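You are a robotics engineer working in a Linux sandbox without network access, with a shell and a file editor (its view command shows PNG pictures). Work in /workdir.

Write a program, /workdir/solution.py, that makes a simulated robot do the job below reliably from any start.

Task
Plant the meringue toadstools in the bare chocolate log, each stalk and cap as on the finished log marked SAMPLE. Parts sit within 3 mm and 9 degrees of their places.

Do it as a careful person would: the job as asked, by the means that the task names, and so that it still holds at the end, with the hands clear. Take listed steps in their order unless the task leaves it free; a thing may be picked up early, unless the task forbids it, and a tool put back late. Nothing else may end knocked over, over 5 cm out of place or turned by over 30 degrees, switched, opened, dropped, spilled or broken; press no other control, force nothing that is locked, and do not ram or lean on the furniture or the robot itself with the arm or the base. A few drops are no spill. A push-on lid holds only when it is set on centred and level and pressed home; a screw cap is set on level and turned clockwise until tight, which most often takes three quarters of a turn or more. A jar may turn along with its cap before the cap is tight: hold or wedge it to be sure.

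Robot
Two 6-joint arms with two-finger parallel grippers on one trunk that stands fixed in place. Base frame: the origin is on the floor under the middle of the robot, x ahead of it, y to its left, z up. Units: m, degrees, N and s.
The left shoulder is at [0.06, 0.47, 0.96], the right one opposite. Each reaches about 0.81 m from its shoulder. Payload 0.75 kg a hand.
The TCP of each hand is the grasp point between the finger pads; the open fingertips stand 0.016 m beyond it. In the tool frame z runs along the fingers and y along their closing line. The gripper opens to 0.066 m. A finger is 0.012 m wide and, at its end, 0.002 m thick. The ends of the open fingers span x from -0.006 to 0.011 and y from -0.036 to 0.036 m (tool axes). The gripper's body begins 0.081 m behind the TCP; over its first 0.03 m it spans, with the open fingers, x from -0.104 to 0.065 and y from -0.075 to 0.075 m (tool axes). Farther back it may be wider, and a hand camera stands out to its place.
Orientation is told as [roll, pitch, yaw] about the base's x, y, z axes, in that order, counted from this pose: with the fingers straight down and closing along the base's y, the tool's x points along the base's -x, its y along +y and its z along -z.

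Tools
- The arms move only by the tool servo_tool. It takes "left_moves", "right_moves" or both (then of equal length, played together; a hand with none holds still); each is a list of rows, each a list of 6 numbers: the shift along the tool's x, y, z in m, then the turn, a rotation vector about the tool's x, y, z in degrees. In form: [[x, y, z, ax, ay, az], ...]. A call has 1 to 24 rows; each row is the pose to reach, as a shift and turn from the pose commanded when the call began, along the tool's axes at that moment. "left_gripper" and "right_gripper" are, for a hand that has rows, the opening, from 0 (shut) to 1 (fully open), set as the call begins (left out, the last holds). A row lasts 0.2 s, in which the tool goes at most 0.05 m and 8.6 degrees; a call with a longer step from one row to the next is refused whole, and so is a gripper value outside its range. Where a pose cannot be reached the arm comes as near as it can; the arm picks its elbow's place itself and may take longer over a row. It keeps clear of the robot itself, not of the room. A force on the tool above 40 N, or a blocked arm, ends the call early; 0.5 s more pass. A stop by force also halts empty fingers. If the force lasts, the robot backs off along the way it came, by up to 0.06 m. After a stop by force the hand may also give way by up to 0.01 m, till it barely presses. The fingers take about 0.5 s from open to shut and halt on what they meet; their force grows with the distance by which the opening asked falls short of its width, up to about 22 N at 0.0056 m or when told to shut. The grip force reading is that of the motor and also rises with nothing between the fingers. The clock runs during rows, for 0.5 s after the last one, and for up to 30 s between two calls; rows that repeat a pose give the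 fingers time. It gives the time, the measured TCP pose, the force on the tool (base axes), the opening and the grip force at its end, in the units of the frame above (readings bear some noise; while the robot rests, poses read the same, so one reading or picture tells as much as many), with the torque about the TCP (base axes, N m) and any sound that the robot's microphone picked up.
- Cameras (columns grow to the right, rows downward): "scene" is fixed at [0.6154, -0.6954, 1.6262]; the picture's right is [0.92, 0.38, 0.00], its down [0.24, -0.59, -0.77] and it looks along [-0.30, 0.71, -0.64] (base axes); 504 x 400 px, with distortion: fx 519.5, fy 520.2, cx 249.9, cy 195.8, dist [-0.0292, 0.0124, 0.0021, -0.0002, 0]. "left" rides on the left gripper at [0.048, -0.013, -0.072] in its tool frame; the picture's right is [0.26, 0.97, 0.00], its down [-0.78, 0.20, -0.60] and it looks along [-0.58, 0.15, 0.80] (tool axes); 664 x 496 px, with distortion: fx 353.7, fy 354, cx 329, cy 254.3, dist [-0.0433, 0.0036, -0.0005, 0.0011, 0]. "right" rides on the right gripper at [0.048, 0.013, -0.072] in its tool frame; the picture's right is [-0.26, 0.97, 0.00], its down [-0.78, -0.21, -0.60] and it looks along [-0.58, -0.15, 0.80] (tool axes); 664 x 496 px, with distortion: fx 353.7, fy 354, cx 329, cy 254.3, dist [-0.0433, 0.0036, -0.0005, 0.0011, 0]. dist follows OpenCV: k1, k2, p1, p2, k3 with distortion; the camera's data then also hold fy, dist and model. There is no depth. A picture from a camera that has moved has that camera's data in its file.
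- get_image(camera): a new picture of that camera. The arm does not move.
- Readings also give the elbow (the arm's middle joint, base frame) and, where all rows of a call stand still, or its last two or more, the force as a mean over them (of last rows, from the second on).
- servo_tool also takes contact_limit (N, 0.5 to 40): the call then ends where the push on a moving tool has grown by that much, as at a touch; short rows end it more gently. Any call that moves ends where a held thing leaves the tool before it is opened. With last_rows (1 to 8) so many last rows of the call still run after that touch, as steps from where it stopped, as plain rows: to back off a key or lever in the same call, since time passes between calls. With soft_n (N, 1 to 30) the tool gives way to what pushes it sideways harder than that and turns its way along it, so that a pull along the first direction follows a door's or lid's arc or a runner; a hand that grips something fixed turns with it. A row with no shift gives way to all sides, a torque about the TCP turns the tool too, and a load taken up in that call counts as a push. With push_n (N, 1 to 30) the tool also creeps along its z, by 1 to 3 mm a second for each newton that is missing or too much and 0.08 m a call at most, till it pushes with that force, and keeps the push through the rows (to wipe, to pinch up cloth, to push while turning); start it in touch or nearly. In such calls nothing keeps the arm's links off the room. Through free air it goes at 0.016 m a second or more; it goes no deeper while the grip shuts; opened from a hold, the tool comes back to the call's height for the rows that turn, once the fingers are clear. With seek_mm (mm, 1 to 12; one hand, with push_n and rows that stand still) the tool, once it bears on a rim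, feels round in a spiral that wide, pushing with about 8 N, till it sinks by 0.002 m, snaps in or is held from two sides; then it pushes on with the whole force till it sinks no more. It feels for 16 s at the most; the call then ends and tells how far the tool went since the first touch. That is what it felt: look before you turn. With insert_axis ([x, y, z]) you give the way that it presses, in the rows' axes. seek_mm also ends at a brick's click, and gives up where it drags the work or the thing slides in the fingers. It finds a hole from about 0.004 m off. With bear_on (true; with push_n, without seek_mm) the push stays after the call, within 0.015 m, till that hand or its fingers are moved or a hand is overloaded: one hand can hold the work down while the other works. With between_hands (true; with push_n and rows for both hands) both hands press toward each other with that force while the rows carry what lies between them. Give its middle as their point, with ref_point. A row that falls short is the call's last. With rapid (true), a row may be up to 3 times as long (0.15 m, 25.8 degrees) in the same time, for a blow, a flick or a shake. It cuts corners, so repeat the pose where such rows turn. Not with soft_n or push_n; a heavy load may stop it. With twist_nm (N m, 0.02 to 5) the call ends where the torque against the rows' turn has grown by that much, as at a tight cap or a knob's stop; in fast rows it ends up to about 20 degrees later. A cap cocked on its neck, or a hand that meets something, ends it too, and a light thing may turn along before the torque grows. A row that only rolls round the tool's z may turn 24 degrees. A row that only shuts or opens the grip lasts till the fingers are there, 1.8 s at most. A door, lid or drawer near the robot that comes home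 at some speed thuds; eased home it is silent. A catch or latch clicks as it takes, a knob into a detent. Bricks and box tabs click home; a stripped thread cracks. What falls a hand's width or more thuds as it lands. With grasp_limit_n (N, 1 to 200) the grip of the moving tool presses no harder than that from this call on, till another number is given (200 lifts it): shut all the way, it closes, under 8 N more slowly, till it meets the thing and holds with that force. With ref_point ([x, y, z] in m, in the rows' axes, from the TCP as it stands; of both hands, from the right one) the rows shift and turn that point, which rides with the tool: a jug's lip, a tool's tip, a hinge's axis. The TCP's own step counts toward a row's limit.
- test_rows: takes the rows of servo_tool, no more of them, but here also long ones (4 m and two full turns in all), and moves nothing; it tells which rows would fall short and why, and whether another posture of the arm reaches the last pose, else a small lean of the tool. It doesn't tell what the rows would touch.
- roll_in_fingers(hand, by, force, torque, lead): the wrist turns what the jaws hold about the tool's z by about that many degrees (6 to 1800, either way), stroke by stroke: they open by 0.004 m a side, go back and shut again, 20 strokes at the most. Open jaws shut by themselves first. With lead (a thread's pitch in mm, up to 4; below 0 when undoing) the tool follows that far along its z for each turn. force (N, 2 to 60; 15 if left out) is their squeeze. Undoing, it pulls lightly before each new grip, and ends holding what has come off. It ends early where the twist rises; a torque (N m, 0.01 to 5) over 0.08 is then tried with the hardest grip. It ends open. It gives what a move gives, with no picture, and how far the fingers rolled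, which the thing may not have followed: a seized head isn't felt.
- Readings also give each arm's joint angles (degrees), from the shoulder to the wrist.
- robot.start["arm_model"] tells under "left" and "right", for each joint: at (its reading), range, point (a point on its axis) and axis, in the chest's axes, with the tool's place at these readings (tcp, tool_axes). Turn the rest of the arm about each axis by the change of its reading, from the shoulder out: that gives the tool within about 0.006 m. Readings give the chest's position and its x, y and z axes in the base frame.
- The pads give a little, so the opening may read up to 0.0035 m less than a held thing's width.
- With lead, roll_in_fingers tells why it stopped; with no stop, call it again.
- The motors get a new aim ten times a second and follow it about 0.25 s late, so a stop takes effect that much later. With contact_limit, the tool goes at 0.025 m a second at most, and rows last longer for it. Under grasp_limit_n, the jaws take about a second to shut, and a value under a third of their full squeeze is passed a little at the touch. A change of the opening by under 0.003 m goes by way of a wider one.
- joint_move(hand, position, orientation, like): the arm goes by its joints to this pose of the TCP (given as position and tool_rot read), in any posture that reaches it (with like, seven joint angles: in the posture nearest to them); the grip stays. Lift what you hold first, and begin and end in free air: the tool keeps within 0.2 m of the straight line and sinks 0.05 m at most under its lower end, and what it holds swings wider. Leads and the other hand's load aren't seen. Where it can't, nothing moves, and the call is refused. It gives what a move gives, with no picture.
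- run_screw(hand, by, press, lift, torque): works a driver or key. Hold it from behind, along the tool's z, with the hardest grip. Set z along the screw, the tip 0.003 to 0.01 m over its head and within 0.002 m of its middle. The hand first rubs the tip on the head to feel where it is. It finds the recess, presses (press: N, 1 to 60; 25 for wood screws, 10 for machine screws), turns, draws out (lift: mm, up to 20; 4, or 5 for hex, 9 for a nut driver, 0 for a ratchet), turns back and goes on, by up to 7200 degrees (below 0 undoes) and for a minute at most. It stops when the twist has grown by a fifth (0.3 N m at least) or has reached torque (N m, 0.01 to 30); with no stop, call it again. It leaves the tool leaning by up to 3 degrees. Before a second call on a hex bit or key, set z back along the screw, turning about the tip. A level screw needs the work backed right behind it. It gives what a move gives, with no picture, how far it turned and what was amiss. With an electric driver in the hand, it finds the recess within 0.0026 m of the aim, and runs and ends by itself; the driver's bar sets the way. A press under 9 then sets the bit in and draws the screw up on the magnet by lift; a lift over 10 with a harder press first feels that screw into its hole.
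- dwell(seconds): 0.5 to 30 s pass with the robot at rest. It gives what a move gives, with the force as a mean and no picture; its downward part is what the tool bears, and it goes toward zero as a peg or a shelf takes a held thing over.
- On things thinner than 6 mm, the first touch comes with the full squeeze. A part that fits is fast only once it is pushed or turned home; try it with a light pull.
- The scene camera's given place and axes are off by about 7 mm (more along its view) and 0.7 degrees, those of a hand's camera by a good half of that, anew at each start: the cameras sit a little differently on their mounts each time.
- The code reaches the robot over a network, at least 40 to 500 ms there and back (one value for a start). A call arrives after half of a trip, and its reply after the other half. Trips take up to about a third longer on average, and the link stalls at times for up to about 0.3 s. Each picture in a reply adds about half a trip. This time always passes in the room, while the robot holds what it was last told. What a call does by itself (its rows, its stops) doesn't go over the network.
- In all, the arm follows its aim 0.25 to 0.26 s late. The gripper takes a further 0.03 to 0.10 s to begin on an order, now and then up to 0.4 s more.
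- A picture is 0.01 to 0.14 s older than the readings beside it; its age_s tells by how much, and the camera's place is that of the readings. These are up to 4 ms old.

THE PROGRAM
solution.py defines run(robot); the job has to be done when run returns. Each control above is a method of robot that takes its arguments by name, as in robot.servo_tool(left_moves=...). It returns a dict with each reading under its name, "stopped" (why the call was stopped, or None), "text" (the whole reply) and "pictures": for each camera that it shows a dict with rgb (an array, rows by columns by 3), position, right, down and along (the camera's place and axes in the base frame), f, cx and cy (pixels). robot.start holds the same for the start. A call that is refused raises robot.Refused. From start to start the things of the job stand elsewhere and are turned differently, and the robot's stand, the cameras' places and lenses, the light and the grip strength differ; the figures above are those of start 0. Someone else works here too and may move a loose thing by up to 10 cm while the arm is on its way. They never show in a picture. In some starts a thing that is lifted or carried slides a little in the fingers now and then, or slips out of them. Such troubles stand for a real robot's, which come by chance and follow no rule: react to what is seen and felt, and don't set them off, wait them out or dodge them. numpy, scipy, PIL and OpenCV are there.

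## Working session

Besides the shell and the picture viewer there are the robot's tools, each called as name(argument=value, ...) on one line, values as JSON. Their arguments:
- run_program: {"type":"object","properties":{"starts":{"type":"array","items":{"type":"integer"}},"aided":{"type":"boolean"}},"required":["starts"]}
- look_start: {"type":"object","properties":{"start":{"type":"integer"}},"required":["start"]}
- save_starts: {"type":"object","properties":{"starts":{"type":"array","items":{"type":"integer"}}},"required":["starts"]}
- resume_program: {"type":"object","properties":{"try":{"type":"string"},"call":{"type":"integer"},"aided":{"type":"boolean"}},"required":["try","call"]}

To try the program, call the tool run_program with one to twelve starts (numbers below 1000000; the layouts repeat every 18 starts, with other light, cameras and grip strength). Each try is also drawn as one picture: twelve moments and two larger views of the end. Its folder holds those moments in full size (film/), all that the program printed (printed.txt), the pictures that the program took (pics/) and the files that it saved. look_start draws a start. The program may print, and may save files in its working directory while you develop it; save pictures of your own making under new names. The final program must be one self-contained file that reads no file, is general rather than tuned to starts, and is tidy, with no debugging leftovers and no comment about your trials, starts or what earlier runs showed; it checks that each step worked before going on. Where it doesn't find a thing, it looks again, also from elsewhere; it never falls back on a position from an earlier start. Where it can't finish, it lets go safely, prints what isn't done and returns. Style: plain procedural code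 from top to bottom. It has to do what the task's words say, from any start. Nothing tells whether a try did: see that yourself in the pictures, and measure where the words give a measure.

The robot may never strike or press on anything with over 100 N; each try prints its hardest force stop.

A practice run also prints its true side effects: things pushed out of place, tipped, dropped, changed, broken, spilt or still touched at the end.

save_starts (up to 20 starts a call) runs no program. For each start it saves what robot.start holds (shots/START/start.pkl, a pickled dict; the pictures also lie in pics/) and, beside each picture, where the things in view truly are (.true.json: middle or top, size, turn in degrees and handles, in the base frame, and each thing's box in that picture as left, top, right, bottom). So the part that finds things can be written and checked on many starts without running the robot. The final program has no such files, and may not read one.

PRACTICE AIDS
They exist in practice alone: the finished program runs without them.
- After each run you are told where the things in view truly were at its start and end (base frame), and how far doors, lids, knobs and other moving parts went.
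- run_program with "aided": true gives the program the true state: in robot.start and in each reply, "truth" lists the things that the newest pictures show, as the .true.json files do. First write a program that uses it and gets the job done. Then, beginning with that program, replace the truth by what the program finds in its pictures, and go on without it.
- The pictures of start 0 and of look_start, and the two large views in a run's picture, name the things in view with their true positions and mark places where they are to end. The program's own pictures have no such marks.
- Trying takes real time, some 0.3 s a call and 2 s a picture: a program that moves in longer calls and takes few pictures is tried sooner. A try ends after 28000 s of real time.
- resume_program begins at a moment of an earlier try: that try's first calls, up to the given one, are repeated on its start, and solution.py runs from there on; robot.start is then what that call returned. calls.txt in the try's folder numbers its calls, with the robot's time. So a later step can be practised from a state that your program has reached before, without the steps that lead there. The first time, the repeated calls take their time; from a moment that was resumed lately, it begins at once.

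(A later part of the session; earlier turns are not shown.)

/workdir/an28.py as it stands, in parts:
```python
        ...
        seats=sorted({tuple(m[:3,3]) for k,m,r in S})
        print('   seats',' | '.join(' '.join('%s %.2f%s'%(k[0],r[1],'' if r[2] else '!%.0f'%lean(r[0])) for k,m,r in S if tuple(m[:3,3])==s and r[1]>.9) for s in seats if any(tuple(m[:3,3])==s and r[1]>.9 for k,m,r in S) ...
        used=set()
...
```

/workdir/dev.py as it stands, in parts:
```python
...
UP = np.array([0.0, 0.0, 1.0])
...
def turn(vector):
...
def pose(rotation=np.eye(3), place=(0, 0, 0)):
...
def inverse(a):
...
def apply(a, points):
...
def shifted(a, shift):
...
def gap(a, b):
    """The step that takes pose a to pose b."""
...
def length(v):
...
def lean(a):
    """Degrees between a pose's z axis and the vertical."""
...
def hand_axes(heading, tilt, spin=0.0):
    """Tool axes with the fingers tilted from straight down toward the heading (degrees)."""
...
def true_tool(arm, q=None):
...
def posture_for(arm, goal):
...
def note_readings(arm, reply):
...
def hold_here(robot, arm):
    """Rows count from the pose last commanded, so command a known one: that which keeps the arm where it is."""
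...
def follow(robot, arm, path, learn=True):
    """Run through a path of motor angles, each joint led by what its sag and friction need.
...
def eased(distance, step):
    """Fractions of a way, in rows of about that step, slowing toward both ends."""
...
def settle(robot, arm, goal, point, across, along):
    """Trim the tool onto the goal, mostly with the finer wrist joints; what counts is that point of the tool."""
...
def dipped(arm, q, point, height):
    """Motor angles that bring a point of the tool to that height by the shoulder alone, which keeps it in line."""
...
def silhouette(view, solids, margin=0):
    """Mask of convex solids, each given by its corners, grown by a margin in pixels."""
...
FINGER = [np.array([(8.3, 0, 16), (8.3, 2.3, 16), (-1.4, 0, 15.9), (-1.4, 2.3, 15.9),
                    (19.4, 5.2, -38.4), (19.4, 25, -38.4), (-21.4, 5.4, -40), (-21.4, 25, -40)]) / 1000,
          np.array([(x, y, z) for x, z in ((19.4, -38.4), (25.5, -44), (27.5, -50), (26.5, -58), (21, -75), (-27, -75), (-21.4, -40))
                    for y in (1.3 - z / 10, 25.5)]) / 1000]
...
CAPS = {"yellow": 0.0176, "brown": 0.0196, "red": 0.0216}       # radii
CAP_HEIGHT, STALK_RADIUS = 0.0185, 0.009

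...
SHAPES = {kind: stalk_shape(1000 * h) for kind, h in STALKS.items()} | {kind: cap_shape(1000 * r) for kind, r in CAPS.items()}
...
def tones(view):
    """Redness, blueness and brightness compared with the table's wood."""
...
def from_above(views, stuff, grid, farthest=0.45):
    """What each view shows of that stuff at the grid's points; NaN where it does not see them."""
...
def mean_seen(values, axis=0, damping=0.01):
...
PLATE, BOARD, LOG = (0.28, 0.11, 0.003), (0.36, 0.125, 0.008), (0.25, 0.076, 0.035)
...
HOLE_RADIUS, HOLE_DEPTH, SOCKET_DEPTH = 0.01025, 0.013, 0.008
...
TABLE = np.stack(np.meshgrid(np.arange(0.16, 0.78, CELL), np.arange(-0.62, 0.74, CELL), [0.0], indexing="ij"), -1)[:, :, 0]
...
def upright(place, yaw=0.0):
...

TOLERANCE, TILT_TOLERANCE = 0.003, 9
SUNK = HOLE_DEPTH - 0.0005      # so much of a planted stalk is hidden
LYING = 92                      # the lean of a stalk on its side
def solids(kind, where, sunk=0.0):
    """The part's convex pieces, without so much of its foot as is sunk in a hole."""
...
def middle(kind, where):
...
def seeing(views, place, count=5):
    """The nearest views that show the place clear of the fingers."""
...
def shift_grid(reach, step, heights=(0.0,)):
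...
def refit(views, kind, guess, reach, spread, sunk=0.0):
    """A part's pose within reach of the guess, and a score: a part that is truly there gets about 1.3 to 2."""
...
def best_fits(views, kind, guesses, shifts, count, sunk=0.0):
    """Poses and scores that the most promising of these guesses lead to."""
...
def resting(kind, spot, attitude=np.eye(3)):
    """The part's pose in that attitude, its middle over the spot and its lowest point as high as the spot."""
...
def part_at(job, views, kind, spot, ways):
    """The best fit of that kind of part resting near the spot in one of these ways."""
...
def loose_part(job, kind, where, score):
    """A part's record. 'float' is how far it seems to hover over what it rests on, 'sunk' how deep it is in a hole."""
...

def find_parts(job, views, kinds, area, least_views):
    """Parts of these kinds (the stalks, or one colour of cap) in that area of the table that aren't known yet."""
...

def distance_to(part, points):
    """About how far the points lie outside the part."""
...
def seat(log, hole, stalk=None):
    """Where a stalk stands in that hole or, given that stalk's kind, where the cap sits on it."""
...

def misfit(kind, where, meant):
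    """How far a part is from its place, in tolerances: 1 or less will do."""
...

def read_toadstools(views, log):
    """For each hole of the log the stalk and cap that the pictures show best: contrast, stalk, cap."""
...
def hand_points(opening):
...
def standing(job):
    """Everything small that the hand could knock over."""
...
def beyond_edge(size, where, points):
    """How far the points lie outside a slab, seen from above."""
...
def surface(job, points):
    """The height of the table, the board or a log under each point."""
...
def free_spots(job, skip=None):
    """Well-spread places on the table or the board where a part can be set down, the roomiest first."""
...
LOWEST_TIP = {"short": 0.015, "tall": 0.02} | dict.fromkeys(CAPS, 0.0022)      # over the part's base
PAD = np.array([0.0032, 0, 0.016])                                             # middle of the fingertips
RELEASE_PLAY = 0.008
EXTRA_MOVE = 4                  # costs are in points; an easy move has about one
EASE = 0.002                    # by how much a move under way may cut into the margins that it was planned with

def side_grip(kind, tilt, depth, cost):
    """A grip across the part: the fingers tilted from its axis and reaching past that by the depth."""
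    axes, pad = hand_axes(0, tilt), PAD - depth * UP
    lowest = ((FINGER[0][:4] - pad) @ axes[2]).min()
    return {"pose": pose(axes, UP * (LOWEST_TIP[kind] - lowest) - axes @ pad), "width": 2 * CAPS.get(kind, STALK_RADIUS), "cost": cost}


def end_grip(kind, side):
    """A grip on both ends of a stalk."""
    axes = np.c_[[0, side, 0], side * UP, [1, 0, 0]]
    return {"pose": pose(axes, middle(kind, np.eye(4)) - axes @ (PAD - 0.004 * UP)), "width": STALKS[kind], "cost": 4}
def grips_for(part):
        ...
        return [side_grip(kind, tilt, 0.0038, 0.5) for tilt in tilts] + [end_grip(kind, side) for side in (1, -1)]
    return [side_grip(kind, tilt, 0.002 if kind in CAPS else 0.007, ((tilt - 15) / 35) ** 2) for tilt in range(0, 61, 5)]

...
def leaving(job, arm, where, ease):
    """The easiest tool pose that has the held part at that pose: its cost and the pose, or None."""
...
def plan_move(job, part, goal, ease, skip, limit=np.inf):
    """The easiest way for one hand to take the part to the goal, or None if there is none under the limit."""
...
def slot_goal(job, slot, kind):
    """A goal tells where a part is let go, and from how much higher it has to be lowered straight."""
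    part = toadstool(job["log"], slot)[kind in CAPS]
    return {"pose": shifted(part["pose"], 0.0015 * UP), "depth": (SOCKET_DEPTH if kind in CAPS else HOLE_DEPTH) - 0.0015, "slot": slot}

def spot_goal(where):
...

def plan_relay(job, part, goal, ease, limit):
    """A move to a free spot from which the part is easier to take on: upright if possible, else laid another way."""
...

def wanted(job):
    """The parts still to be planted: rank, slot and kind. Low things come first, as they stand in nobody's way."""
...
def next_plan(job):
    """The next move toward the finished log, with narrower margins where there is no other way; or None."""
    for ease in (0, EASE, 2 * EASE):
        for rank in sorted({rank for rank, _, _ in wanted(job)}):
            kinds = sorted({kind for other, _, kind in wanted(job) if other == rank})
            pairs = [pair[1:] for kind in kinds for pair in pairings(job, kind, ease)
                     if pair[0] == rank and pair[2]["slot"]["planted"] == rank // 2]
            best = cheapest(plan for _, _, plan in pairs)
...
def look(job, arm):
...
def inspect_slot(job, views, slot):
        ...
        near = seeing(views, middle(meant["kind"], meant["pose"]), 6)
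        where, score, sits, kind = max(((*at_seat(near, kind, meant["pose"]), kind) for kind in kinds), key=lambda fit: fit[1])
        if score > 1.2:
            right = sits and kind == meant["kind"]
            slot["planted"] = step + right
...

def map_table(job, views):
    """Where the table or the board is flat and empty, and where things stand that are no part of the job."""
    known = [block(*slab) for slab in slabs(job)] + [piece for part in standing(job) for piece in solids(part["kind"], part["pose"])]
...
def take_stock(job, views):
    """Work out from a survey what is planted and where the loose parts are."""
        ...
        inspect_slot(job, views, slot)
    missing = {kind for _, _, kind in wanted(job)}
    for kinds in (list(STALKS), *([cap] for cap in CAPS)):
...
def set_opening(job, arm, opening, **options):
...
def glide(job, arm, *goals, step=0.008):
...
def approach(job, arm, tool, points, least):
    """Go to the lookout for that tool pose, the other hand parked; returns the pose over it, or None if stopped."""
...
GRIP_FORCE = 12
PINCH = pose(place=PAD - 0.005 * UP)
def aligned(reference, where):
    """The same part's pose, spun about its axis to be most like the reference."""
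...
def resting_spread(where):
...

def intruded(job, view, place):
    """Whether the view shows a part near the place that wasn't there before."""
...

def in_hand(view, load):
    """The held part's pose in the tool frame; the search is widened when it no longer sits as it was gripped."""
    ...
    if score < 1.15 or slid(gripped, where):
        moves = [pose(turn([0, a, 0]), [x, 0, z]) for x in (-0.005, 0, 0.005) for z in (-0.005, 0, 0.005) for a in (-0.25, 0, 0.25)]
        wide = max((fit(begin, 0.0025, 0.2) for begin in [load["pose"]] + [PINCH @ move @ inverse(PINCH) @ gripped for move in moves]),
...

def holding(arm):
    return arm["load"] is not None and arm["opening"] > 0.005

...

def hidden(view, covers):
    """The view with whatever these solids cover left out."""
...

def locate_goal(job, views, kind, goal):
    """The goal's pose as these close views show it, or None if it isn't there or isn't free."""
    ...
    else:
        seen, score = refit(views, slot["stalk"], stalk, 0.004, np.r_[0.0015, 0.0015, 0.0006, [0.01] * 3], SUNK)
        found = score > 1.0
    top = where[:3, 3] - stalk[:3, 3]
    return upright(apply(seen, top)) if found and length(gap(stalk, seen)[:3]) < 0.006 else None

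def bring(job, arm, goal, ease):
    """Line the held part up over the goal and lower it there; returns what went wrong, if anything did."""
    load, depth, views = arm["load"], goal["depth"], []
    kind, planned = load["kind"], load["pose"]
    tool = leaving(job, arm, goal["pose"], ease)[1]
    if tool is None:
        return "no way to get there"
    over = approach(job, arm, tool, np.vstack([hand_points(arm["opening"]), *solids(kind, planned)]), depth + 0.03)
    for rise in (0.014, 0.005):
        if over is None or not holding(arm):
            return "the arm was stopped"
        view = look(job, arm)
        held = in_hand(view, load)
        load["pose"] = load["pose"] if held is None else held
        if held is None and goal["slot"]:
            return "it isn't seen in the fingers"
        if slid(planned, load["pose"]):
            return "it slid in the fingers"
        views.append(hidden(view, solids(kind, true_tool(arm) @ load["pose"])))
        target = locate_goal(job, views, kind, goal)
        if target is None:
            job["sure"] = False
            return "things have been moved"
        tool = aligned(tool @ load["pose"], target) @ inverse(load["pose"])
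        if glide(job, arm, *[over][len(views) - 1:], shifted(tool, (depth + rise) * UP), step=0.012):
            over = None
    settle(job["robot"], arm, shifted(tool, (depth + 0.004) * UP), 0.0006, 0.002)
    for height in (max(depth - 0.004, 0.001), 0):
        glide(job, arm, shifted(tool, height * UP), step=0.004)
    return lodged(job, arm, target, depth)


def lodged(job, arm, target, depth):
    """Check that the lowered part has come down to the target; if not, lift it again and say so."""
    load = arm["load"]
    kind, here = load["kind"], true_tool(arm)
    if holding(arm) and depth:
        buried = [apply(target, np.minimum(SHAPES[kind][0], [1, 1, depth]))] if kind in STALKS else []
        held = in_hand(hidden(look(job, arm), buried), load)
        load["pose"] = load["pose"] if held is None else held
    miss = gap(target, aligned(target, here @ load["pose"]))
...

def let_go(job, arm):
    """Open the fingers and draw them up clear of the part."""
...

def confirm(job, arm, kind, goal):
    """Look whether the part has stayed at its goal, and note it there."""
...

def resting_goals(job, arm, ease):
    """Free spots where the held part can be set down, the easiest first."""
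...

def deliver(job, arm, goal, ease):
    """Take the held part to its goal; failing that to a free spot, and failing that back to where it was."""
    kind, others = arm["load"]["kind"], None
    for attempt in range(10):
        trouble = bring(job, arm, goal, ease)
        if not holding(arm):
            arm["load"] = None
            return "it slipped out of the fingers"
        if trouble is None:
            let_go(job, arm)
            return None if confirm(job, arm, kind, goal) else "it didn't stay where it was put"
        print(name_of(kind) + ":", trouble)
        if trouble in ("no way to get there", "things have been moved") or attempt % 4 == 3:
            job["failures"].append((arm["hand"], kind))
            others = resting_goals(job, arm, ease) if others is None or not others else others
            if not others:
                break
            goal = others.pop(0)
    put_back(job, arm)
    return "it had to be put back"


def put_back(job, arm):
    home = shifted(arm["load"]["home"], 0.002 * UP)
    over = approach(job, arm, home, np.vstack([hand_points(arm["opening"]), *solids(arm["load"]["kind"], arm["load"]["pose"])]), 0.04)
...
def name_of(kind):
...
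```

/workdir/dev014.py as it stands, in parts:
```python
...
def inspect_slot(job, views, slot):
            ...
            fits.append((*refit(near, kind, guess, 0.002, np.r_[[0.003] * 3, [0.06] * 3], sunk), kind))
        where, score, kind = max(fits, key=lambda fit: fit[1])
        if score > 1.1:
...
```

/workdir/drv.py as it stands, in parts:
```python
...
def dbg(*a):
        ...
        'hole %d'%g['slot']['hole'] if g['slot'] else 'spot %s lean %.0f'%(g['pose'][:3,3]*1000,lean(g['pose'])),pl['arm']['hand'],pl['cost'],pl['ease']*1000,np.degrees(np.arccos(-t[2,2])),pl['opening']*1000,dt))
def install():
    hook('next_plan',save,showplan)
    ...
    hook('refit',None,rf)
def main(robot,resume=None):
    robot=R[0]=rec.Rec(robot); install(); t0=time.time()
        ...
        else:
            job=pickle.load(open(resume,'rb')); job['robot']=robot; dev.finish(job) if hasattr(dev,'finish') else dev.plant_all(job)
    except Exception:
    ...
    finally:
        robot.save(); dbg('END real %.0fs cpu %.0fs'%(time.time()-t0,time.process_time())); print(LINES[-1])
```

```bash
cd /workdir; python - <<'E'
def sub(path,old,new):
    s=open(path).read(); assert s.count(old)==1,(path,old,s.count(old)); open(path,'w').write(s.replace(old,new))
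def between(path,a,b,new):
    s=open(path).read(); i=s.index(a); j=s.index(b,i) if b else len(s); open(path,'w').write(s[:i]+new+s[j:])
P='parts/55_parts.py'
between(P,'def find_parts','def distance_to','''def find_parts(job, views, kinds, area, thorough=False):
    """Parts of these kinds in that area of the table that aren't known yet; if thorough, also those that lie askew."""
    if kinds[0] in STALKS:
        ways = attitudes((0, LYING), 15) + attitudes((45, 65, 115, 135) * thorough, 30)
    else:
        ways = attitudes((0,) + (20, 40, 65, 150, 180) * thorough, 45)
    ground = TABLE + surface(job, TABLE)[..., None] * UP
    layer = mean_seen(from_above(views, kinds[0], ground + 0.012 * UP), damping=0.4)
    blobs = ndimage.gaussian_filter(layer, 1) - ndimage.gaussian_filter(layer, 7)
    peaks = np.argwhere((blobs == ndimage.maximum_filter(blobs, 5)) & (blobs > 0.17) & area)
    known, found = standing(job), []
    for cell in sorted(map(tuple, peaks), key=lambda cell: -blobs[cell])[:24]:
        centre = ground[cell] + 0.012 * UP
        near = seeing(views, centre, 4)
        if len(near) >= min(len(views), 2) and all(distance_to(part, centre) > 0.004 for part in known + found):
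            best = max((part_at(job, near, kind, ground[cell], ways) for kind in kinds), key=lambda part: part["score"])
            apart = all(distance_to(part, middle(best["kind"], best["pose"])) > 0.003 for part in known + found)
            if apart and best["score"] > (1.4 if thorough else 1.25):
                found.append(best)
    return found


''')
between(P,'def misfit','def read_toadstools','''def in_place(kind, where, meant):
    """Whether a part is at its place, as nearly as the pictures can tell."""
    miss = middle(kind, where) - middle(kind, meant)
    return length(miss[:2]) < 0.004 and abs(miss[2]) < 0.003 and lean(where) < 9


def at_seat(views, kind, meant):
    """Pose and score of such a part at its place, where it may sit properly or be caught askew."""
    proper = refit(views, kind, meant, 0.004, np.r_[0.0015, 0.0015, 0.0006, [0.015] * 3], SUNK * (kind in STALKS))
    mouth, inside = (HOLE_DEPTH, 0.002) if kind in STALKS else (SOCKET_DEPTH, 0.006)
    guesses = [pose(way, meant[:3, 3] + mouth * UP - inside * way[:, 2]) for way in attitudes((0, 20, 40), 45)]
    caught = max(best_fits(views, kind, guesses, shift_grid(0.004, 0.004), 3), key=lambda fit: fit[1])
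    return caught if caught[1] > proper[1] + 0.1 and not in_place(kind, caught[0], meant) else proper


''')
sub(P,'''TOLERANCE, TILT_TOLERANCE = 0.003, 9
''','')
P='parts/75_scene.py'
sub(P,'where, score, sits, kind = max','where, score, kind = max')
sub(P,'right = sits and kind == meant["kind"]','right = kind == meant["kind"] and in_place(kind, where, meant["pose"])')
between(P,'    missing = {kind','    map_table(job, views)\n    job["sure"]','''    for kinds in FAMILIES:
        needed = sum(kind in kinds for _, _, kind in wanted(job)) - sum(part["kind"] in kinds for part in job["parts"])
        if needed > 0:
            found = find_parts(job, views, kinds, TABLE[..., 0] < 0.7)
            job["parts"] += [part for part in found if part["score"] > 1.5]
            if sum(part["score"] > 1.5 for part in found) < needed:
                job["parts"] += find_parts(job, views, kinds, TABLE[..., 0] < 0.7, thorough=True)
            job["parts"] += [part for part in found if is_new(job["parts"], part)]
''')
P='parts/55_parts.py'
sub(P,'''            apart = all(distance_to(part, middle(best["kind"], best["pose"])) > 0.003 for part in known + found)
            if apart and best["score"] > (1.4 if thorough else 1.25):
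                found.append(best)
    return found
''','''            if best["score"] > (1.4 if thorough else 1.25) and is_new(known + found, best):
                found.append(best)
    return found


def is_new(known, part):
    return all(distance_to(other, middle(part["kind"], part["pose"])) > 0.003 for other in known)
''')
sub('parts/42_shapes.py','''CAP_HEIGHT, STALK_RADIUS =''','''FAMILIES = [list(STALKS)] + [[cap] for cap in CAPS]             # kinds that share a colour
CAP_HEIGHT, STALK_RADIUS =''')

P='parts/60_plan.py'
between(P,'def side_grip','def end_grip','''def side_grip(kind, tilt, depth, cost):
    """A grip across the part: the fingers tilted from its axis and reaching past that by the depth."""
    axes, pad = hand_axes(0, tilt), PAD - depth * UP
    height = LOWEST_TIP[kind] - ((FINGER[0][:4] - pad) @ axes[2]).min()
    if kind in CAPS and abs(tilt) > 60:
        height = CAP_RIM
    return {"pose": pose(axes, UP * height - axes @ pad), "width": 2 * CAPS.get(kind, STALK_RADIUS), "cost": cost}


''')
sub(P,'''    return [side_grip(kind, tilt, 0.002 if kind in CAPS else 0.007, ((tilt - 15) / 35) ** 2) for tilt in range(0, 61, 5)]''',
'''    if lean(part["pose"]) > 45:
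        return [side_grip(kind, tilt, 0.004, 0.5) for tilt in range(-180, 180, 5)]
    tilts = range(0 if lean(part["pose"]) < 25 else -30, 61, 5)
    return [side_grip(kind, tilt, 0.002 if kind in CAPS else 0.007, ((tilt - 15) / 35) ** 2) for tilt in tilts]''')
sub(P,'''RELEASE_PLAY = 0.008
''','''CAP_RIM = 0.0055                                                               # where a cap is widest
RELEASE_PLAY = 0.008
''')
between(P,'def plan_relay','def wanted','''def on_log(job, part):
    return beyond_edge(LOG, job["log"], middle(part["kind"], part["pose"])) < 0.003


def plan_relay(job, part, goal, ease, limit=np.inf):
    """A move to a free spot from which the part is easier to take on: upright if possible, else lying a better way."""
    kind, spots, fallen, best = part["kind"], free_spots(job, part), lean(part["pose"]) > 45, None
    stages = [(upright(spot), goal, EXTRA_MOVE, 8 if fallen or on_log(job, part) else np.inf) for spot in spots]
    if fallen:
        stages += [(resting(kind, spot, way), spot_goal(upright(spot)), 3 * EXTRA_MOVE, np.inf)
                   for way in attitudes((LYING,) if kind in STALKS else (50, 65), 45) for spot in spots]
    for rest, onward, extra, stranded in stages:
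        first = limit > extra + 2 and plan_move(job, part, spot_goal(rest), ease, part, limit - extra)
        if first:
            then = onward and plan_move(job, dict(part, pose=rest, float=0), onward, ease, part, limit - extra - first["cost"])
            cost = first["cost"] + extra + (then["cost"] if then else stranded)
            if cost < limit:
                best, limit = dict(first, cost=cost), cost - 0.5
    return best


def plan_clearing(job, ease):
    """A move that takes a stray part off the log, the topmost first; or None."""
    strays = [part for part in job["parts"] if on_log(job, part)]
    for part in sorted(strays, key=lambda part: -middle(part["kind"], part["pose"])[2]):
        goals = [slot_goal(job, slot, kind) for _, slot, kind in wanted(job) if kind == part["kind"]]
        plan = plan_relay(job, part, goals[0] if goals else None, ease)
        if plan:
            return plan
    return None


''')
sub(P,'''    for ease in (0, EASE, 2 * EASE):
        for rank''','''    for ease in (0, EASE, 2 * EASE):
        clearing = plan_clearing(job, ease)
        if clearing:
            return clearing
        for rank''')
sub(P,'''    return {"pose": shifted(part["pose"], 0.0015 * UP), "depth": (SOCKET_DEPTH if kind in CAPS else HOLE_DEPTH) - 0.0015, "slot": slot}''',
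'''    return {"pose": shifted(part["pose"], SHORT_OF_SEAT * UP), "slot": slot,
            "depth": (SOCKET_DEPTH if kind in CAPS else HOLE_DEPTH) - SHORT_OF_SEAT}''')
sub(P,'''RELEASE_PLAY = 0.008
''','''RELEASE_PLAY = 0.008            # by how much the fingers open to let go
SHORT_OF_SEAT = 0.0015          # a part is let go so far over its seat
''')

P='parts/80_handle.py'
between(P,'def intruded','def in_hand','''def hidden(view, covers, margin=4):
    """The view with whatever these solids cover left out."""
    result = {key: view[key] for key in ("arm", "q", "camera", "opening", "rgb", "focal", "centre", "dist", "marble")}
    result["tones"] = np.where(silhouette(view, covers, margin)[..., None] > 0, np.nan, tones(view)).astype(np.float32)
    return result


def intruded(job, view, place):
    """Whether the view shows a part near the place that wasn't there before. Each place sets this off only once."""
    if any(length(place - other) < 0.01 for other in job["alarms"]):
        return False
    rest = hidden(view, [piece for part in standing(job) for piece in solids(part["kind"], part["pose"])], 10)
    found = any(find_parts(job, [rest], kinds, length((TABLE - place)[..., :2]) < 0.06) for kinds in FAMILIES)
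    job["alarms"] += [place] * found
    return found


def pick(job, plan):
    """Take up the planned part; returns what went wrong, if anything did."""
    arm, part, tool = plan["arm"], plan["part"], plan["tool"]
    kind, planned, views = part["kind"], part["pose"], []
    over = approach(job, arm, tool, hand_points(plan["opening"]), 0.05)
    if over is None:
        return "the arm was stopped"
    set_opening(job, arm, plan["opening"])
    for rise in (0.018, 0.003):
        views.append(look(job, arm))
        where, score = refit(views, kind, part["pose"], 0.008, resting_spread(planned), part["sunk"])
        if score < 1.0:
            return "things have been moved"
        part["pose"] = aligned(planned, where)
        if len(views) == 1 and intruded(job, views[0], middle(kind, planned)):
            return "things have been moved"
        if length(middle(kind, where) - middle(kind, planned)) > 0.006:
            return "it isn't quite where it was"
        tool = part["pose"] @ inverse(planned) @ plan["tool"]
        if glide(job, arm, *[over][len(views) - 1:], shifted(tool, rise * UP), step=0.012):
            return "the arm was stopped"
    if not settle(job["robot"], arm, tool, PAD, 0.0008, 0.001):
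        return "the hand doesn't get there"
    set_opening(job, arm, 0, grasp_limit_n=GRIP_FORCE)
    if not -0.0065 < arm["opening"] - plan["grip"]["width"] < 0.003:
        set_opening(job, arm, plan["opening"])
        return "the fingers didn't close on it"
    held = aligned(inverse(plan["grip"]["pose"]), inverse(true_tool(arm)) @ part["pose"])
    held[1, 3] -= (held @ plan["grip"]["pose"] @ PINCH)[1, 3]
    job["parts"] = [other for other in job["parts"] if other is not part]
    arm["load"] = {"kind": kind, "gripped": held, "pose": held, "width": plan["grip"]["width"], "home": tool}
    glide(job, arm, shifted(tool, 0.025 * UP))
    return None


''')
between(P,'        moves = [pose(turn([0, a, 0])','def holding','''        moves = [pose(turn([0, a, 0]), [x, 0, z]) for x, z in ((0, 0), (-0.005, 0), (0.005, 0), (0, -0.005), (0, 0.005)) for a in (-0.3, 0, 0.3)]
        wide = max((fit(PINCH @ move @ inverse(PINCH) @ gripped, 0.0025, 0.2) for move in moves), key=lambda option: option[0])
        if wide[0] > score + 0.1 or slid(gripped, where):
            score, where = wide
    return where if score > 0.8 else None


def slid(before, after, shift=0.0025, angle=0.1):
    step = gap(PINCH, after @ inverse(before) @ PINCH)
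    return length(step[:3]) > shift or length(step[3:]) > angle


''')
between(P,'''def hidden(view, covers):''','def locate_goal','')
sub(P,'''        seen, score = refit(views, slot["stalk"], stalk, 0.004, np.r_[0.0015, 0.0015, 0.0006, [0.01] * 3], SUNK)
        found = score > 1.0
''','''        seen, score = at_seat(views, slot["stalk"], stalk)
        found = score > 1.2 and lean(seen) < 9
''')
between(P,'def bring','def let_go','''def bring(job, arm, goal, ease):
    """Line the held part up over the goal and lower it there; returns what went wrong, if anything did."""
    load, depth, views = arm["load"], goal["depth"], []
    kind, planned = load["kind"], load["pose"]
    tool = leaving(job, arm, goal["pose"], ease)[1]
    if tool is None:
        return "no way to get there"
    over = approach(job, arm, tool, np.vstack([hand_points(arm["opening"]), *solids(kind, planned)]), depth + 0.03)
    if over is None:
        return "the arm was stopped"
    for rise in (0.014, 0.005):
        view = look(job, arm)
        held = in_hand(view, load)
        if held is None and goal["slot"]:
            return "it isn't seen in the fingers"
        load["pose"] = load["pose"] if held is None else held
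        if slid(planned, load["pose"]):
            load["gripped"] = load["pose"]
            return "it slid in the fingers"
        views.append(hidden(view, solids(kind, true_tool(arm) @ load["pose"])))
        load["target"] = locate_goal(job, views, kind, goal)
        if load["target"] is None:
            job["sure"] = False
            return "things have been moved"
        tool = aligned(tool @ load["pose"], load["target"]) @ inverse(load["pose"])
        if glide(job, arm, *[over][len(views) - 1:], shifted(tool, (depth + rise) * UP), step=0.012):
            return "the arm was stopped"
    trouble = lower(job, arm, tool, depth) or lodged(job, arm, depth)
    if trouble:
        glide(job, arm, shifted(true_tool(arm), (depth + 0.012) * UP))
    return trouble


def lower(job, arm, tool, depth):
    """Settle the held part just over its goal and take it down; returns what went wrong, if anything did."""
    robot, foot = job["robot"], arm["load"]["pose"][:3, 3]
    height = aim = apply(tool, foot)[2]
    above = dipped(arm, posture_for(arm, shifted(tool, depth * UP)), foot, height + depth + 0.004)
    if not settle(robot, arm, true_tool(arm, above), foot, 0.0006, 0.002):
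        return "the hand doesn't get there"
    for distance in (depth + 0.004, 0.002):
        way = dipped(arm, arm["q"], foot, aim) - arm["q"]
        if follow(robot, arm, [arm["q"] + s * way for s in eased(distance, 0.003)], learn=False):
            return "the arm was stopped"
        short = apply(true_tool(arm), foot)[2] - height
        if short < 0.0015:
            break
        aim -= min(short, 0.003)
    return None if short < (0.0035 if depth else 0.008) else "it didn't go in"


def lodged(job, arm, depth):
    """A part that has met a rim on its way down is pushed askew in the fingers; look for that."""
    load = arm["load"]
    if not depth:
        return None
    buried = [apply(load["target"], np.minimum(SHAPES[load["kind"]][0], [1, 1, depth]))] if load["kind"] in STALKS else []
    held = in_hand(hidden(look(job, arm), buried), load)
    return "it didn't go in" if held is None or slid(load["pose"], held, 0.003, 0.18) else None


''')
between(P,'def confirm','def resting_goals','''def confirm(job, arm, load, slot):
    """Look whether the part that was let go has stayed there, and note it."""
    view, kind = look(job, arm), load["kind"]
    if slot is None:
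        where, score = refit([view], kind, load["target"], 0.012, resting_spread(load["target"]))
        job["parts"].append(loose_part(job, kind, where, score))
        return score > 1.3
    meant = shifted(load["target"], -SHORT_OF_SEAT * UP)
    where, score = at_seat([view], kind, meant)
    slot["planted"] += 1
    return score > 1.3 and in_place(kind, where, meant)


''')
between(P,'def deliver','def put_back','''def deliver(job, arm, goal, ease):
    """Take the held part to its goal; failing that to a free spot, and failing that back to where it was."""
    load, others, misses = arm["load"], [], 0
    for _ in range(12):
        trouble = bring(job, arm, goal, ease) if holding(arm) else None
        if not holding(arm):
            arm["load"] = None
            return "it slipped out of the fingers"
        if trouble is None:
            let_go(job, arm)
            return None if confirm(job, arm, load, goal["slot"]) else "it didn't stay where it was put"
        print(name_of(load["kind"]) + ":", trouble)
        misses += {"it slid in the fingers": 0, "no way to get there": 2, "things have been moved": 2}.get(trouble, 1)
        if misses >= 2:
            job["failures"].append((arm["hand"], load["kind"]))
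            others, misses = others or resting_goals(job, arm, ease), 0
            if not others:
                break
            goal = others.pop(0)
    put_back(job, arm)
    return "it had to be put back"


''')
sub(P,'''    return arm["load"] is not None and arm["opening"] > 0.005''','''    return arm["opening"] > 0.005''')
E
./mk.sh; python -c "import dev"; sed -n '/^def locate_goal/,/^def bring/p' dev.py; python an28.py 014_start10:43,514 014_start8:44,272
```

```text
def locate_goal(job, views, kind, goal):
    """The goal's pose as these close views show it, or None if it isn't there or isn't free."""
    slot, where = goal["slot"], goal["pose"]
    if slot is None:
        place = middle(kind, where)
        ground = place * [1, 1, 0] + surface(job, place) * UP + shift_grid(0.024, 0.006)
        plain = sample(np.maximum(likeness(views[0], "wood"), likeness(views[0], "pale")), project(views[0], ground), np.nan)
        return None if len(views) == 1 and (mean_seen(1 - plain) > 0.6 or intruded(job, views[0], place)) else where
    stalk = seat(job["log"], slot["hole"])
    if kind in STALKS:
        empty = [other["hole"] for other in job["slots"] if not other["planted"]]
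        log = fit_log(views, job["log"], empty, np.r_[0.002, 0.002, 0.001, 0.004, 0.004, 0.008])
        _, _, offsets, weights, _ = rim_edges(views[0], log, [slot["hole"]], 4)
        seen, found = seat(log, slot["hole"]), (weights * (np.abs(offsets) < 2)).sum() > 0.35 * max(len(weights), 10)
    else:
        seen, score = at_seat(views, slot["stalk"], stalk)
        found = score > 1.2 and lean(seen) < 9
    top = where[:3, 3] - stalk[:3, 3]
    return upright(apply(seen, top)) if found and length(gap(stalk, seen)[:3]) < 0.006 else None


def bring(job, arm, goal, ease):
```

```bash
cd /workdir; sed -i "s/'' if r\[2\] else '!%.0f'%lean(r\[0\])/'' if in_place(k,r[0],m) else '!%.0f'%lean(r[0])/" an28.py
cat > an29.py <<'E'
"""at_seat on the recorded confirm and cap-goal views"""
from hist import *
import sys,time
for run in sys.argv[1:]:
    EV=pickle.load(open(f'/workdir/runs/{run}/events.pkl','rb')); views=[]; out=[]
    for e in EV:
        if e['tag']=='in_hand' and e['who']!='lodged': ih=e
        if e['tag']=='goal':
            goal=e
            if e['kind'] in CAPS and e['goal']['slot']:
                job=jobat(run,e['call']); v=viewat(run,e['call'],job); slot=e['goal']['slot']
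                held=ih['res'] if ih['res'] is not None else ih['load']['pose']
                views=views[:e['n']-1]+[hidden(v,solids(e['kind'],v['camera']@v['arm']['tool_in_camera']@held))]
                st=seat(job['log'],slot['hole']); t=time.process_time(); w,s=at_seat(views,slot['stalk'],st)
                tt=min((t for t in v['truth'] if t['name'].startswith(slot['stalk']+' toad')),key=lambda t:length(t['centre']-st[:3,3]))
                out.append('g%d %.2f/%.0f(%s)'%(e['call'],s,lean(w),tt.get('tilt')))
        if e['tag']=='confirm' and goal['goal']['slot']:
            job=jobat(run,e['call']); v=viewat(run,e['call'],job); meant=shifted(goal['res'],-0.0015*UP); k=e['kind']
            t=time.process_time(); w,s=at_seat([v],k,meant)
            tt=min((t for t in v['truth'] if t['name'].startswith(k+' toad')),key=lambda t:length(t['centre']-meant[:3,3]))
            print(run,e['call'],k,'%.2f lean %.0f/%s'%(s,lean(w),tt.get('tilt')),(middle(k,w)-middle(k,meant))*1000,in_place(k,w,meant),'%.1fs'%(time.process_time()-t))
    print('  ',' '.join(out),flush=True)
E
(python an29.py 014_start10 014_start4 014_start0 013_start1 > v/a.txt 2>&1 ; python an28.py 014_start8:44:272 >> v/a.txt 2>&1) &  python an29.py 014_start8 014_start2 014_start5 > v/b.txt 2>&1; python an28.py 014_start10:43:514 >> v/b.txt 2>&1; wait; cat v/a.txt v/b.txt
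```

```text
014_start10 69 short 1.66 lean 0/0 [-1.3 -0.6 -0.2] True 0.2s
014_start10 98 short 1.67 lean 0/0 [-0.  -0.1 -0.4] True 0.2s
014_start10 121 tall 1.67 lean 0/0 [-1.1 -0.5 -0.1] True 0.2s
014_start10 144 tall 1.73 lean 35/40 [8.9 9.4 3.6] False 0.2s
014_start10 169 tall 1.71 lean 0/0 [ 0.5  0.1 -0.5] True 0.2s
014_start10 193 red 1.66 lean 0/0 [-1.2 -0.2  0.4] True 0.2s
014_start10 213 yellow 1.70 lean 1/0 [-1.2 -0.4  0.4] True 0.2s
014_start10 238 yellow 1.73 lean 0/0 [-0.5 -0.   0.4] True 0.2s
014_start10 266 red 1.63 lean 0/0 [-0.6  0.4  0.5] True 0.2s
014_start10 470 brown 0.26 lean 22/34 [-5.5 -2.3  1.7] False 0.2s
   g182 1.61/0(0) g184 1.66/0(0) g204 1.61/0(0) g206 1.71/1(0) g224 1.67/0(0) g226 1.73/0(0) g256 1.67/1(0) g258 1.76/1(0) g280 1.48/40(41) g282 1.54/38(41) g457 1.71/40(42) g459 1.80/40(42)
014_start4 105 short 1.46 lean 0/0 [-0.   0.3 -0.5] True 0.2s
014_start4 184 short 1.64 lean 0/0 [-1.3 -0.8 -0. ] True 0.2s
   
014_start0 70 short 1.67 lean 0/0 [0.3 1.1 0. ] True 0.2s
014_start0 99 short 1.66 lean 0/0 [ 0.9  1.3 -0.2] True 0.2s
014_start0 126 tall 1.70 lean 0/0 [-1.1  0.9 -0.1] True 0.2s
014_start0 197 tall 1.69 lean 1/0 [-0.3 -0.9 -0.5] True 0.2s
014_start0 256 tall 1.66 lean 0/0 [ 0.   0.3 -0.8] True 0.2s
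014_start0 284 yellow 1.67 lean 0/0 [-0.1 -0.6  0.4] True 0.2s
014_start0 307 red 1.69 lean 0/0 [-0.6  0.4  0.2] True 0.2s
014_start0 336 red 1.69 lean 0/0 [-0.3 -0.   0.3] True 0.2s
014_start0 363 yellow 1.65 lean 0/0 [ 0.2 -0.8  0.5] True 0.2s
014_start0 391 brown 1.54 lean 0/0 [-0.6  0.6  0.1] True 0.2s
   g273 1.67/0(0) g275 1.70/0(0) g295 1.64/1(0) g297 1.72/1(0) g319 1.69/0(0) g321 1.77/0(0) g351 1.65/1(0) g353 1.78/1(0) g377 1.68/1(0) g379 1.78/1(0)
013_start1 72 short 1.67 lean 0/0 [-1.5  0.7 -0.3] True 0.2s
013_start1 91 short 1.53 lean 0/0 [-1.   0.1 -0.1] True 0.2s
013_start1 115 tall 1.70 lean 1/0 [-1.5  0.6 -0.2] True 0.2s
013_start1 142 tall 1.60 lean 1/0 [-0.4 -0.5 -0.3] True 0.2s
013_start1 167 tall 1.67 lean 1/0 [-0.9  0.4 -0.5] True 0.2s
013_start1 190 yellow 1.65 lean 0/0 [-0.3  0.1  0.2] True 0.2s
013_start1 269 red 1.63 lean 0/0 [-1.  -0.2  0.3] True 0.2s
013_start1 299 red 1.65 lean 0/0 [-0.7  0.2  0.3] True 0.2s
013_start1 325 yellow 1.67 lean 0/0 [-0.5  0.2  0.2] True 0.2s
013_start1 350 brown 1.53 lean 0/0 [-1.2 -0.8  0. ] True 0.2s
   g180 1.68/0(0) g182 1.77/1(0) g254 1.62/1(0) g256 1.69/1(0) g283 1.63/0(0) g285 1.76/0(0) g314 1.61/1(0) g316 1.74/1(0) g336 1.48/1(0) g338 1.60/0(0)
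== 014_start8 44 planted [0, 0, 0, 0, 0] 1+39s
   seats 
   loose red [262.8 163.3 912.9] lean 14/17 off 3 score 1.82
== 014_start8 272 planted [0, np.int64(1), 0, np.int64(1), 0] 1+39s
   seats s 1.73 t 1.31!38 | s 1.70 t 1.23!36
   loose red [262.9 163.4 912.9] lean 15/17 off 3 score 1.84
014_start8 73 short 1.62 lean 0/0 [-1.3  0.5 -0.4] True 0.2s
014_start8 129 short 1.61 lean 0/0 [-1.   0.1 -0.4] True 0.2s
   
014_start2 66 short 1.65 lean 0/0 [-0.2 -0.1 -0.1] True 0.2s
014_start2 239 short 1.67 lean 1/0 [ 0.5  0.8 -0.5] True 0.2s
014_start2 311 tall 1.66 lean 0/0 [ 0.7  0.9 -0.7] True 0.2s
014_start2 528 tall 1.68 lean 0/0 [ 0.3  0.8 -0.4] True 0.2s
014_start2 627 tall 1.71 lean 1/0 [-0.3  1.1 -0.2] True 0.2s
014_start2 655 yellow 1.63 lean 0/0 [-0.3 -0.2  0.4] True 0.2s
014_start2 676 red 1.66 lean 1/0 [-1.2  0.7  0.3] True 0.2s
014_start2 701 red 1.64 lean 0/0 [-0.4 -0.1  0.1] True 0.2s
014_start2 722 brown 1.54 lean 1/0 [-0.7  0.5  0.1] True 0.2s
014_start2 752 yellow 1.68 lean 1/0 [-0.6  0.1  0.4] True 0.2s
   g642 1.67/0(0) g644 1.75/0(0) g667 1.66/0(0) g669 1.75/0(0) g688 1.67/0(0) g690 1.75/0(0) g713 1.71/1(0) g715 1.77/1(0) g742 1.64/1(0) g744 1.77/1(0)
014_start5 71 short 1.62 lean 0/0 [-0.5 -0.1 -0.1] True 0.2s
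014_start5 124 short 1.62 lean 0/0 [ 0.6  0.4 -0.7] True 0.2s
014_start5 148 tall 1.68 lean 0/0 [-0.6  0.3 -0.2] True 0.2s
014_start5 175 tall 1.66 lean 0/0 [-1.4  0.6 -0.3] True 0.2s
014_start5 199 tall 1.63 lean 0/0 [-0.5  0.2 -0.3] True 0.2s
014_start5 224 red 1.66 lean 0/0 [-0.8 -0.8  0.1] True 0.2s
014_start5 253 yellow 1.61 lean 1/0 [-1.3 -0.8  0.4] True 0.2s
014_start5 275 yellow 1.63 lean 0/0 [-0.3 -0.4  0.4] True 0.2s
014_start5 298 red 1.67 lean 0/0 [-0.4 -0.5  0.5] True 0.2s
014_start5 323 brown 1.58 lean 0/0 [-1.6  1.   0.6] True 0.2s
   g210 1.59/0(0) g212 1.69/0(0) g242 1.60/1(0) g244 1.68/0(0) g264 1.64/0(0) g266 1.75/0(0) g289 1.65/0(0) g291 1.71/0(0) g311 1.64/0(0) g313 1.75/1(0)
== 014_start10 43 planted [0, 0, 0, 0, 0] 1+43s
   seats 
== 014_start10 514 planted [np.int64(2), np.int64(2), 0, np.int64(1), np.int64(2)] 1+88s
   seats y 1.88!31 | r 1.88 | r 1.86 | s 1.14!43 t 0.93!44 | y 1.91
   loose yellow [524.5 -31.7 960.2] lean 31/28 off 3 score 1.88
   loose brown [529.5 -85.  954.6] lean 36/34 off 3 score 1.62
   MISSED tall [551. -64. 951.] 51
```

```bash
cd /workdir; python - <<'E'
def sub(path,old,new):
    s=open(path).read(); assert s.count(old)==1,(path,old,s.count(old)); open(path,'w').write(s.replace(old,new))
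def between(path,a,b,new):
    s=open(path).read(); i=s.index(a); j=s.index(b,i) if b else len(s); open(path,'w').write(s[:i]+new+s[j:])
sub('parts/55_parts.py','''    return length(miss[:2]) < 0.004 and abs(miss[2]) < 0.003 and lean(where) < 9''','''    return bool(length(miss[:2]) < 0.004 and abs(miss[2]) < 0.003 and lean(where) < 9)''')
between('drv.py','def install','def main','''S=np.r_[[1000]*3,[57.3]*3]; EV=[]
def note(tag,**k):
    import copy
    r=R[0]; EV.append(dict(tag=tag,call=(len(r.log) if hasattr(r,'log') else r.i)-1,**copy.deepcopy(k)))
def install():
    dev.print=lambda *a:(print(*a),dbg('PRINT',*a))
    hook('next_plan',save,showplan)
    hook('take_stock',None,lambda r,dt,job,v:(dbg('stock (%.0fs)'%dt),showparts(job)))
    hook('in_hand',None,lambda r,dt,v,load:(note('in_hand',res=r,load=load,who=sys._getframe(2).f_code.co_name),dbg('  in_hand',None if r is None else (gap(PINCH,r@inverse(load['gripped'])@PINCH)*S),'open %.1f (%.1fs)'%(v['opening']*1000,dt))))
    hook('locate_goal',None,lambda r,dt,job,v,k,g:(note('goal',res=r,kind=k,goal=g,n=len(v)),dbg('  goal',None if r is None else gap(g['pose'],r)[:3]*1000,'(%.1fs)'%dt)))
    N=[0]
    def cnt():
        r=R[0]; return len(r.log) if hasattr(r,'log') else r.i
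    hook('settle',lambda *a:N.__setitem__(0,cnt()),lambda r,dt,robot,arm,goal,p,*a:dbg('  settle',r,'calls',cnt()-N[0],gap(true_tool(arm)@pose(place=p),goal@pose(place=p))*S))
    hook('lower',None,lambda r,dt,job,arm,tool,d:dbg('  lower',r,gap(tool@arm['load']['pose'],true_tool(arm)@arm['load']['pose'])*S,'tilt %.0f'%np.degrees(np.arccos(-tool[2,2]))))
    hook('lodged',None,lambda r,dt,*a:r and dbg('  lodged',r))
    hook('intruded',None,lambda r,dt,*a:(r or dt>3) and dbg('  intruded',r,'(%.1fs)'%dt))
    hook('pick',None,lambda r,dt,job,pl:dbg('  pick',r,'open %.1f'%(pl['arm']['opening']*1000)))
    hook('confirm',None,lambda r,dt,*a:dbg('  confirm',r))
    def rf(r,dt,views,kind,guess,*a):
        who=sys._getframe(2).f_code.co_name
        if who in('pick','confirm','locate_goal'):
            note(who,res=r,kind=kind,guess=guess,n=len(views))
            dbg('  fit[%s]'%who,kind,(middle(kind,r[0])-middle(kind,guess))*1000,'lean %.1f score %.2f'%(lean(r[0]),r[1]))
    hook('refit',None,rf); hook('at_seat',None,rf)
''')
sub('drv.py','''        robot.save(); dbg''','''        robot.save(); pickle.dump(EV,open('events.pkl','wb')); dbg''')
sub('drv.py','''job['robot']=robot;''','''job['robot']=robot; [hold_here(robot,note_readings(a,robot.start if a['hand']+'_position' in robot.start else robot.dwell(seconds=0.5)) or a) for a in job['arms'].values()];''')
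E
./mk.sh; cat > an30.py <<'E'
"""planner dry run on odd poses"""
from hist import *
import drv,time
drv.dbg=lambda *a:print(*a)
run='014_start10'
job=jobat(run,514); job['alarms']=[]
n,calls=[s for s in surveys(run) if s[0]==514][0]; job,views=survey_views(run,n,calls); dev.take_stock(job,views); drv.showparts(job); job['failures']=[]
pickle.dump(job,open('v/odd.pkl','wb'))
for k in range(3):
    t=time.process_time(); pl=next_plan(job); drv.showplan(pl,time.process_time()-t,job)
    if pl: job['parts']=[p for p in job['parts'] if p is not pl['part']]+([loose_part(job,pl['part']['kind'],pl['goal']['pose'],2)] if not pl['goal']['slot'] else [])
    if pl and pl['goal']['slot']: pl['goal']['slot']['planted']+=1
for tilt,place in ((180,(0.42,-0.25)),(160,(0.45,0.05)),(180,(0.33,-0.1)),(100,(0.42,-0.25)),(180,(0.62,-0.1))):
    job=pickle.load(open('v/odd.pkl','rb')); job['slots'][2]['planted']=1; job['slots'][3]['planted']=2
    spot=np.r_[place,0]; spot[2]=surface(job,spot)
    job['parts']=[loose_part(job,'brown',resting('brown',spot,turn([0,np.radians(tilt),0])),1.8)]
    t=time.process_time(); pl=next_plan(job); drv.showplan(pl,time.process_time()-t,job)
E
python an30.py
```

```text
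   part yellow [524.5 -31.7 960.2] lean 31 score 1.88 float 0.0
   part brown [529.5 -85.  954.6] lean 36 score 1.62 float 0.0
   planted [2, 2, 0, 1, 2] log [532.8 -75.9 901.1] level 901.0
PLAN yellow at [524.5 -31.7 960.2] lean 31 -> spot [300.  -12.  909.5] lean 0 by right cost 11.6 ease 0 tilt 36 open 43 (19s)
PLAN brown at [529.5 -85.  954.6] lean 36 -> spot [ 288.  -272.   909.5] lean 0 by right cost 5.8 ease 0 tilt 31 open 53 (1s)
PLAN yellow at [300.  -12.  918.7] lean 0 -> hole 3 by right cost 1.0 ease 0 tilt 35 open 49 (0s)
no plan (71s)
no plan (116s)
PLAN brown at [ 330.  -100.   918.7] lean 180 -> spot [349.9 -45.9 926.4] lean 65 by right cost 18.3 ease 2 tilt 50 open 53 (62s)
PLAN brown at [ 420. -250.  920.] lean 100 -> hole 2 by right cost 3.1 ease 0 tilt 44 open 53 (0s)
no plan (67s)
```

```bash
cd /workdir; python - <<'E'
def sub(path,old,new):
    s=open(path).read(); assert s.count(old)==1,(path,old,s.count(old)); open(path,'w').write(s.replace(old,new))
sub('parts/60_plan.py','''        stages += [(resting(kind, spot, way), spot_goal(upright(spot)), 3 * EXTRA_MOVE, np.inf)
                   for way in attitudes((LYING,) if kind in STALKS else (50, 65), 45) for spot in spots]''',
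'''        # A cap that is let go on its edge topples onto its base.
        ways, drop = (attitudes((LYING,), 45), 0) if kind in STALKS else (attitudes((60, 70), 45), 0.008)
        stages += [(resting(kind, spot + drop * UP, way), spot_goal(upright(spot)), 3 * EXTRA_MOVE, np.inf)
                   for way in ways for spot in spots]''')
s=open('an30.py').read(); i=s.index('job=jobat'); j=s.index('for tilt,place'); open('an30.py','w').write(s[:i]+s[j:])
E
./mk.sh; python an30.py; cat > solution.py <<'E'
import sys; sys.path.insert(0,'/workdir')
import drv
def run(robot):
    drv.main(robot)
E
```

```text
PLAN brown at [ 420.  -250.   910.2] lean 180 -> spot [ 279.3 -272.   935.2] lean 70 by right cost 16.6 ease 0 tilt 45 open 53 (32s)
PLAN brown at [450.   50.  911.7] lean 160 -> spot [ 279.3 -272.   935.2] lean 70 by right cost 20.2 ease 4 tilt 54 open 47 (228s)
PLAN brown at [ 330.  -100.   918.7] lean 180 -> spot [ 279.3 -272.   935.2] lean 70 by right cost 16.4 ease 0 tilt 45 open 53 (59s)
PLAN brown at [ 420. -250.  920.] lean 100 -> hole 2 by right cost 3.1 ease 0 tilt 44 open 53 (0s)
no plan (121s)
```

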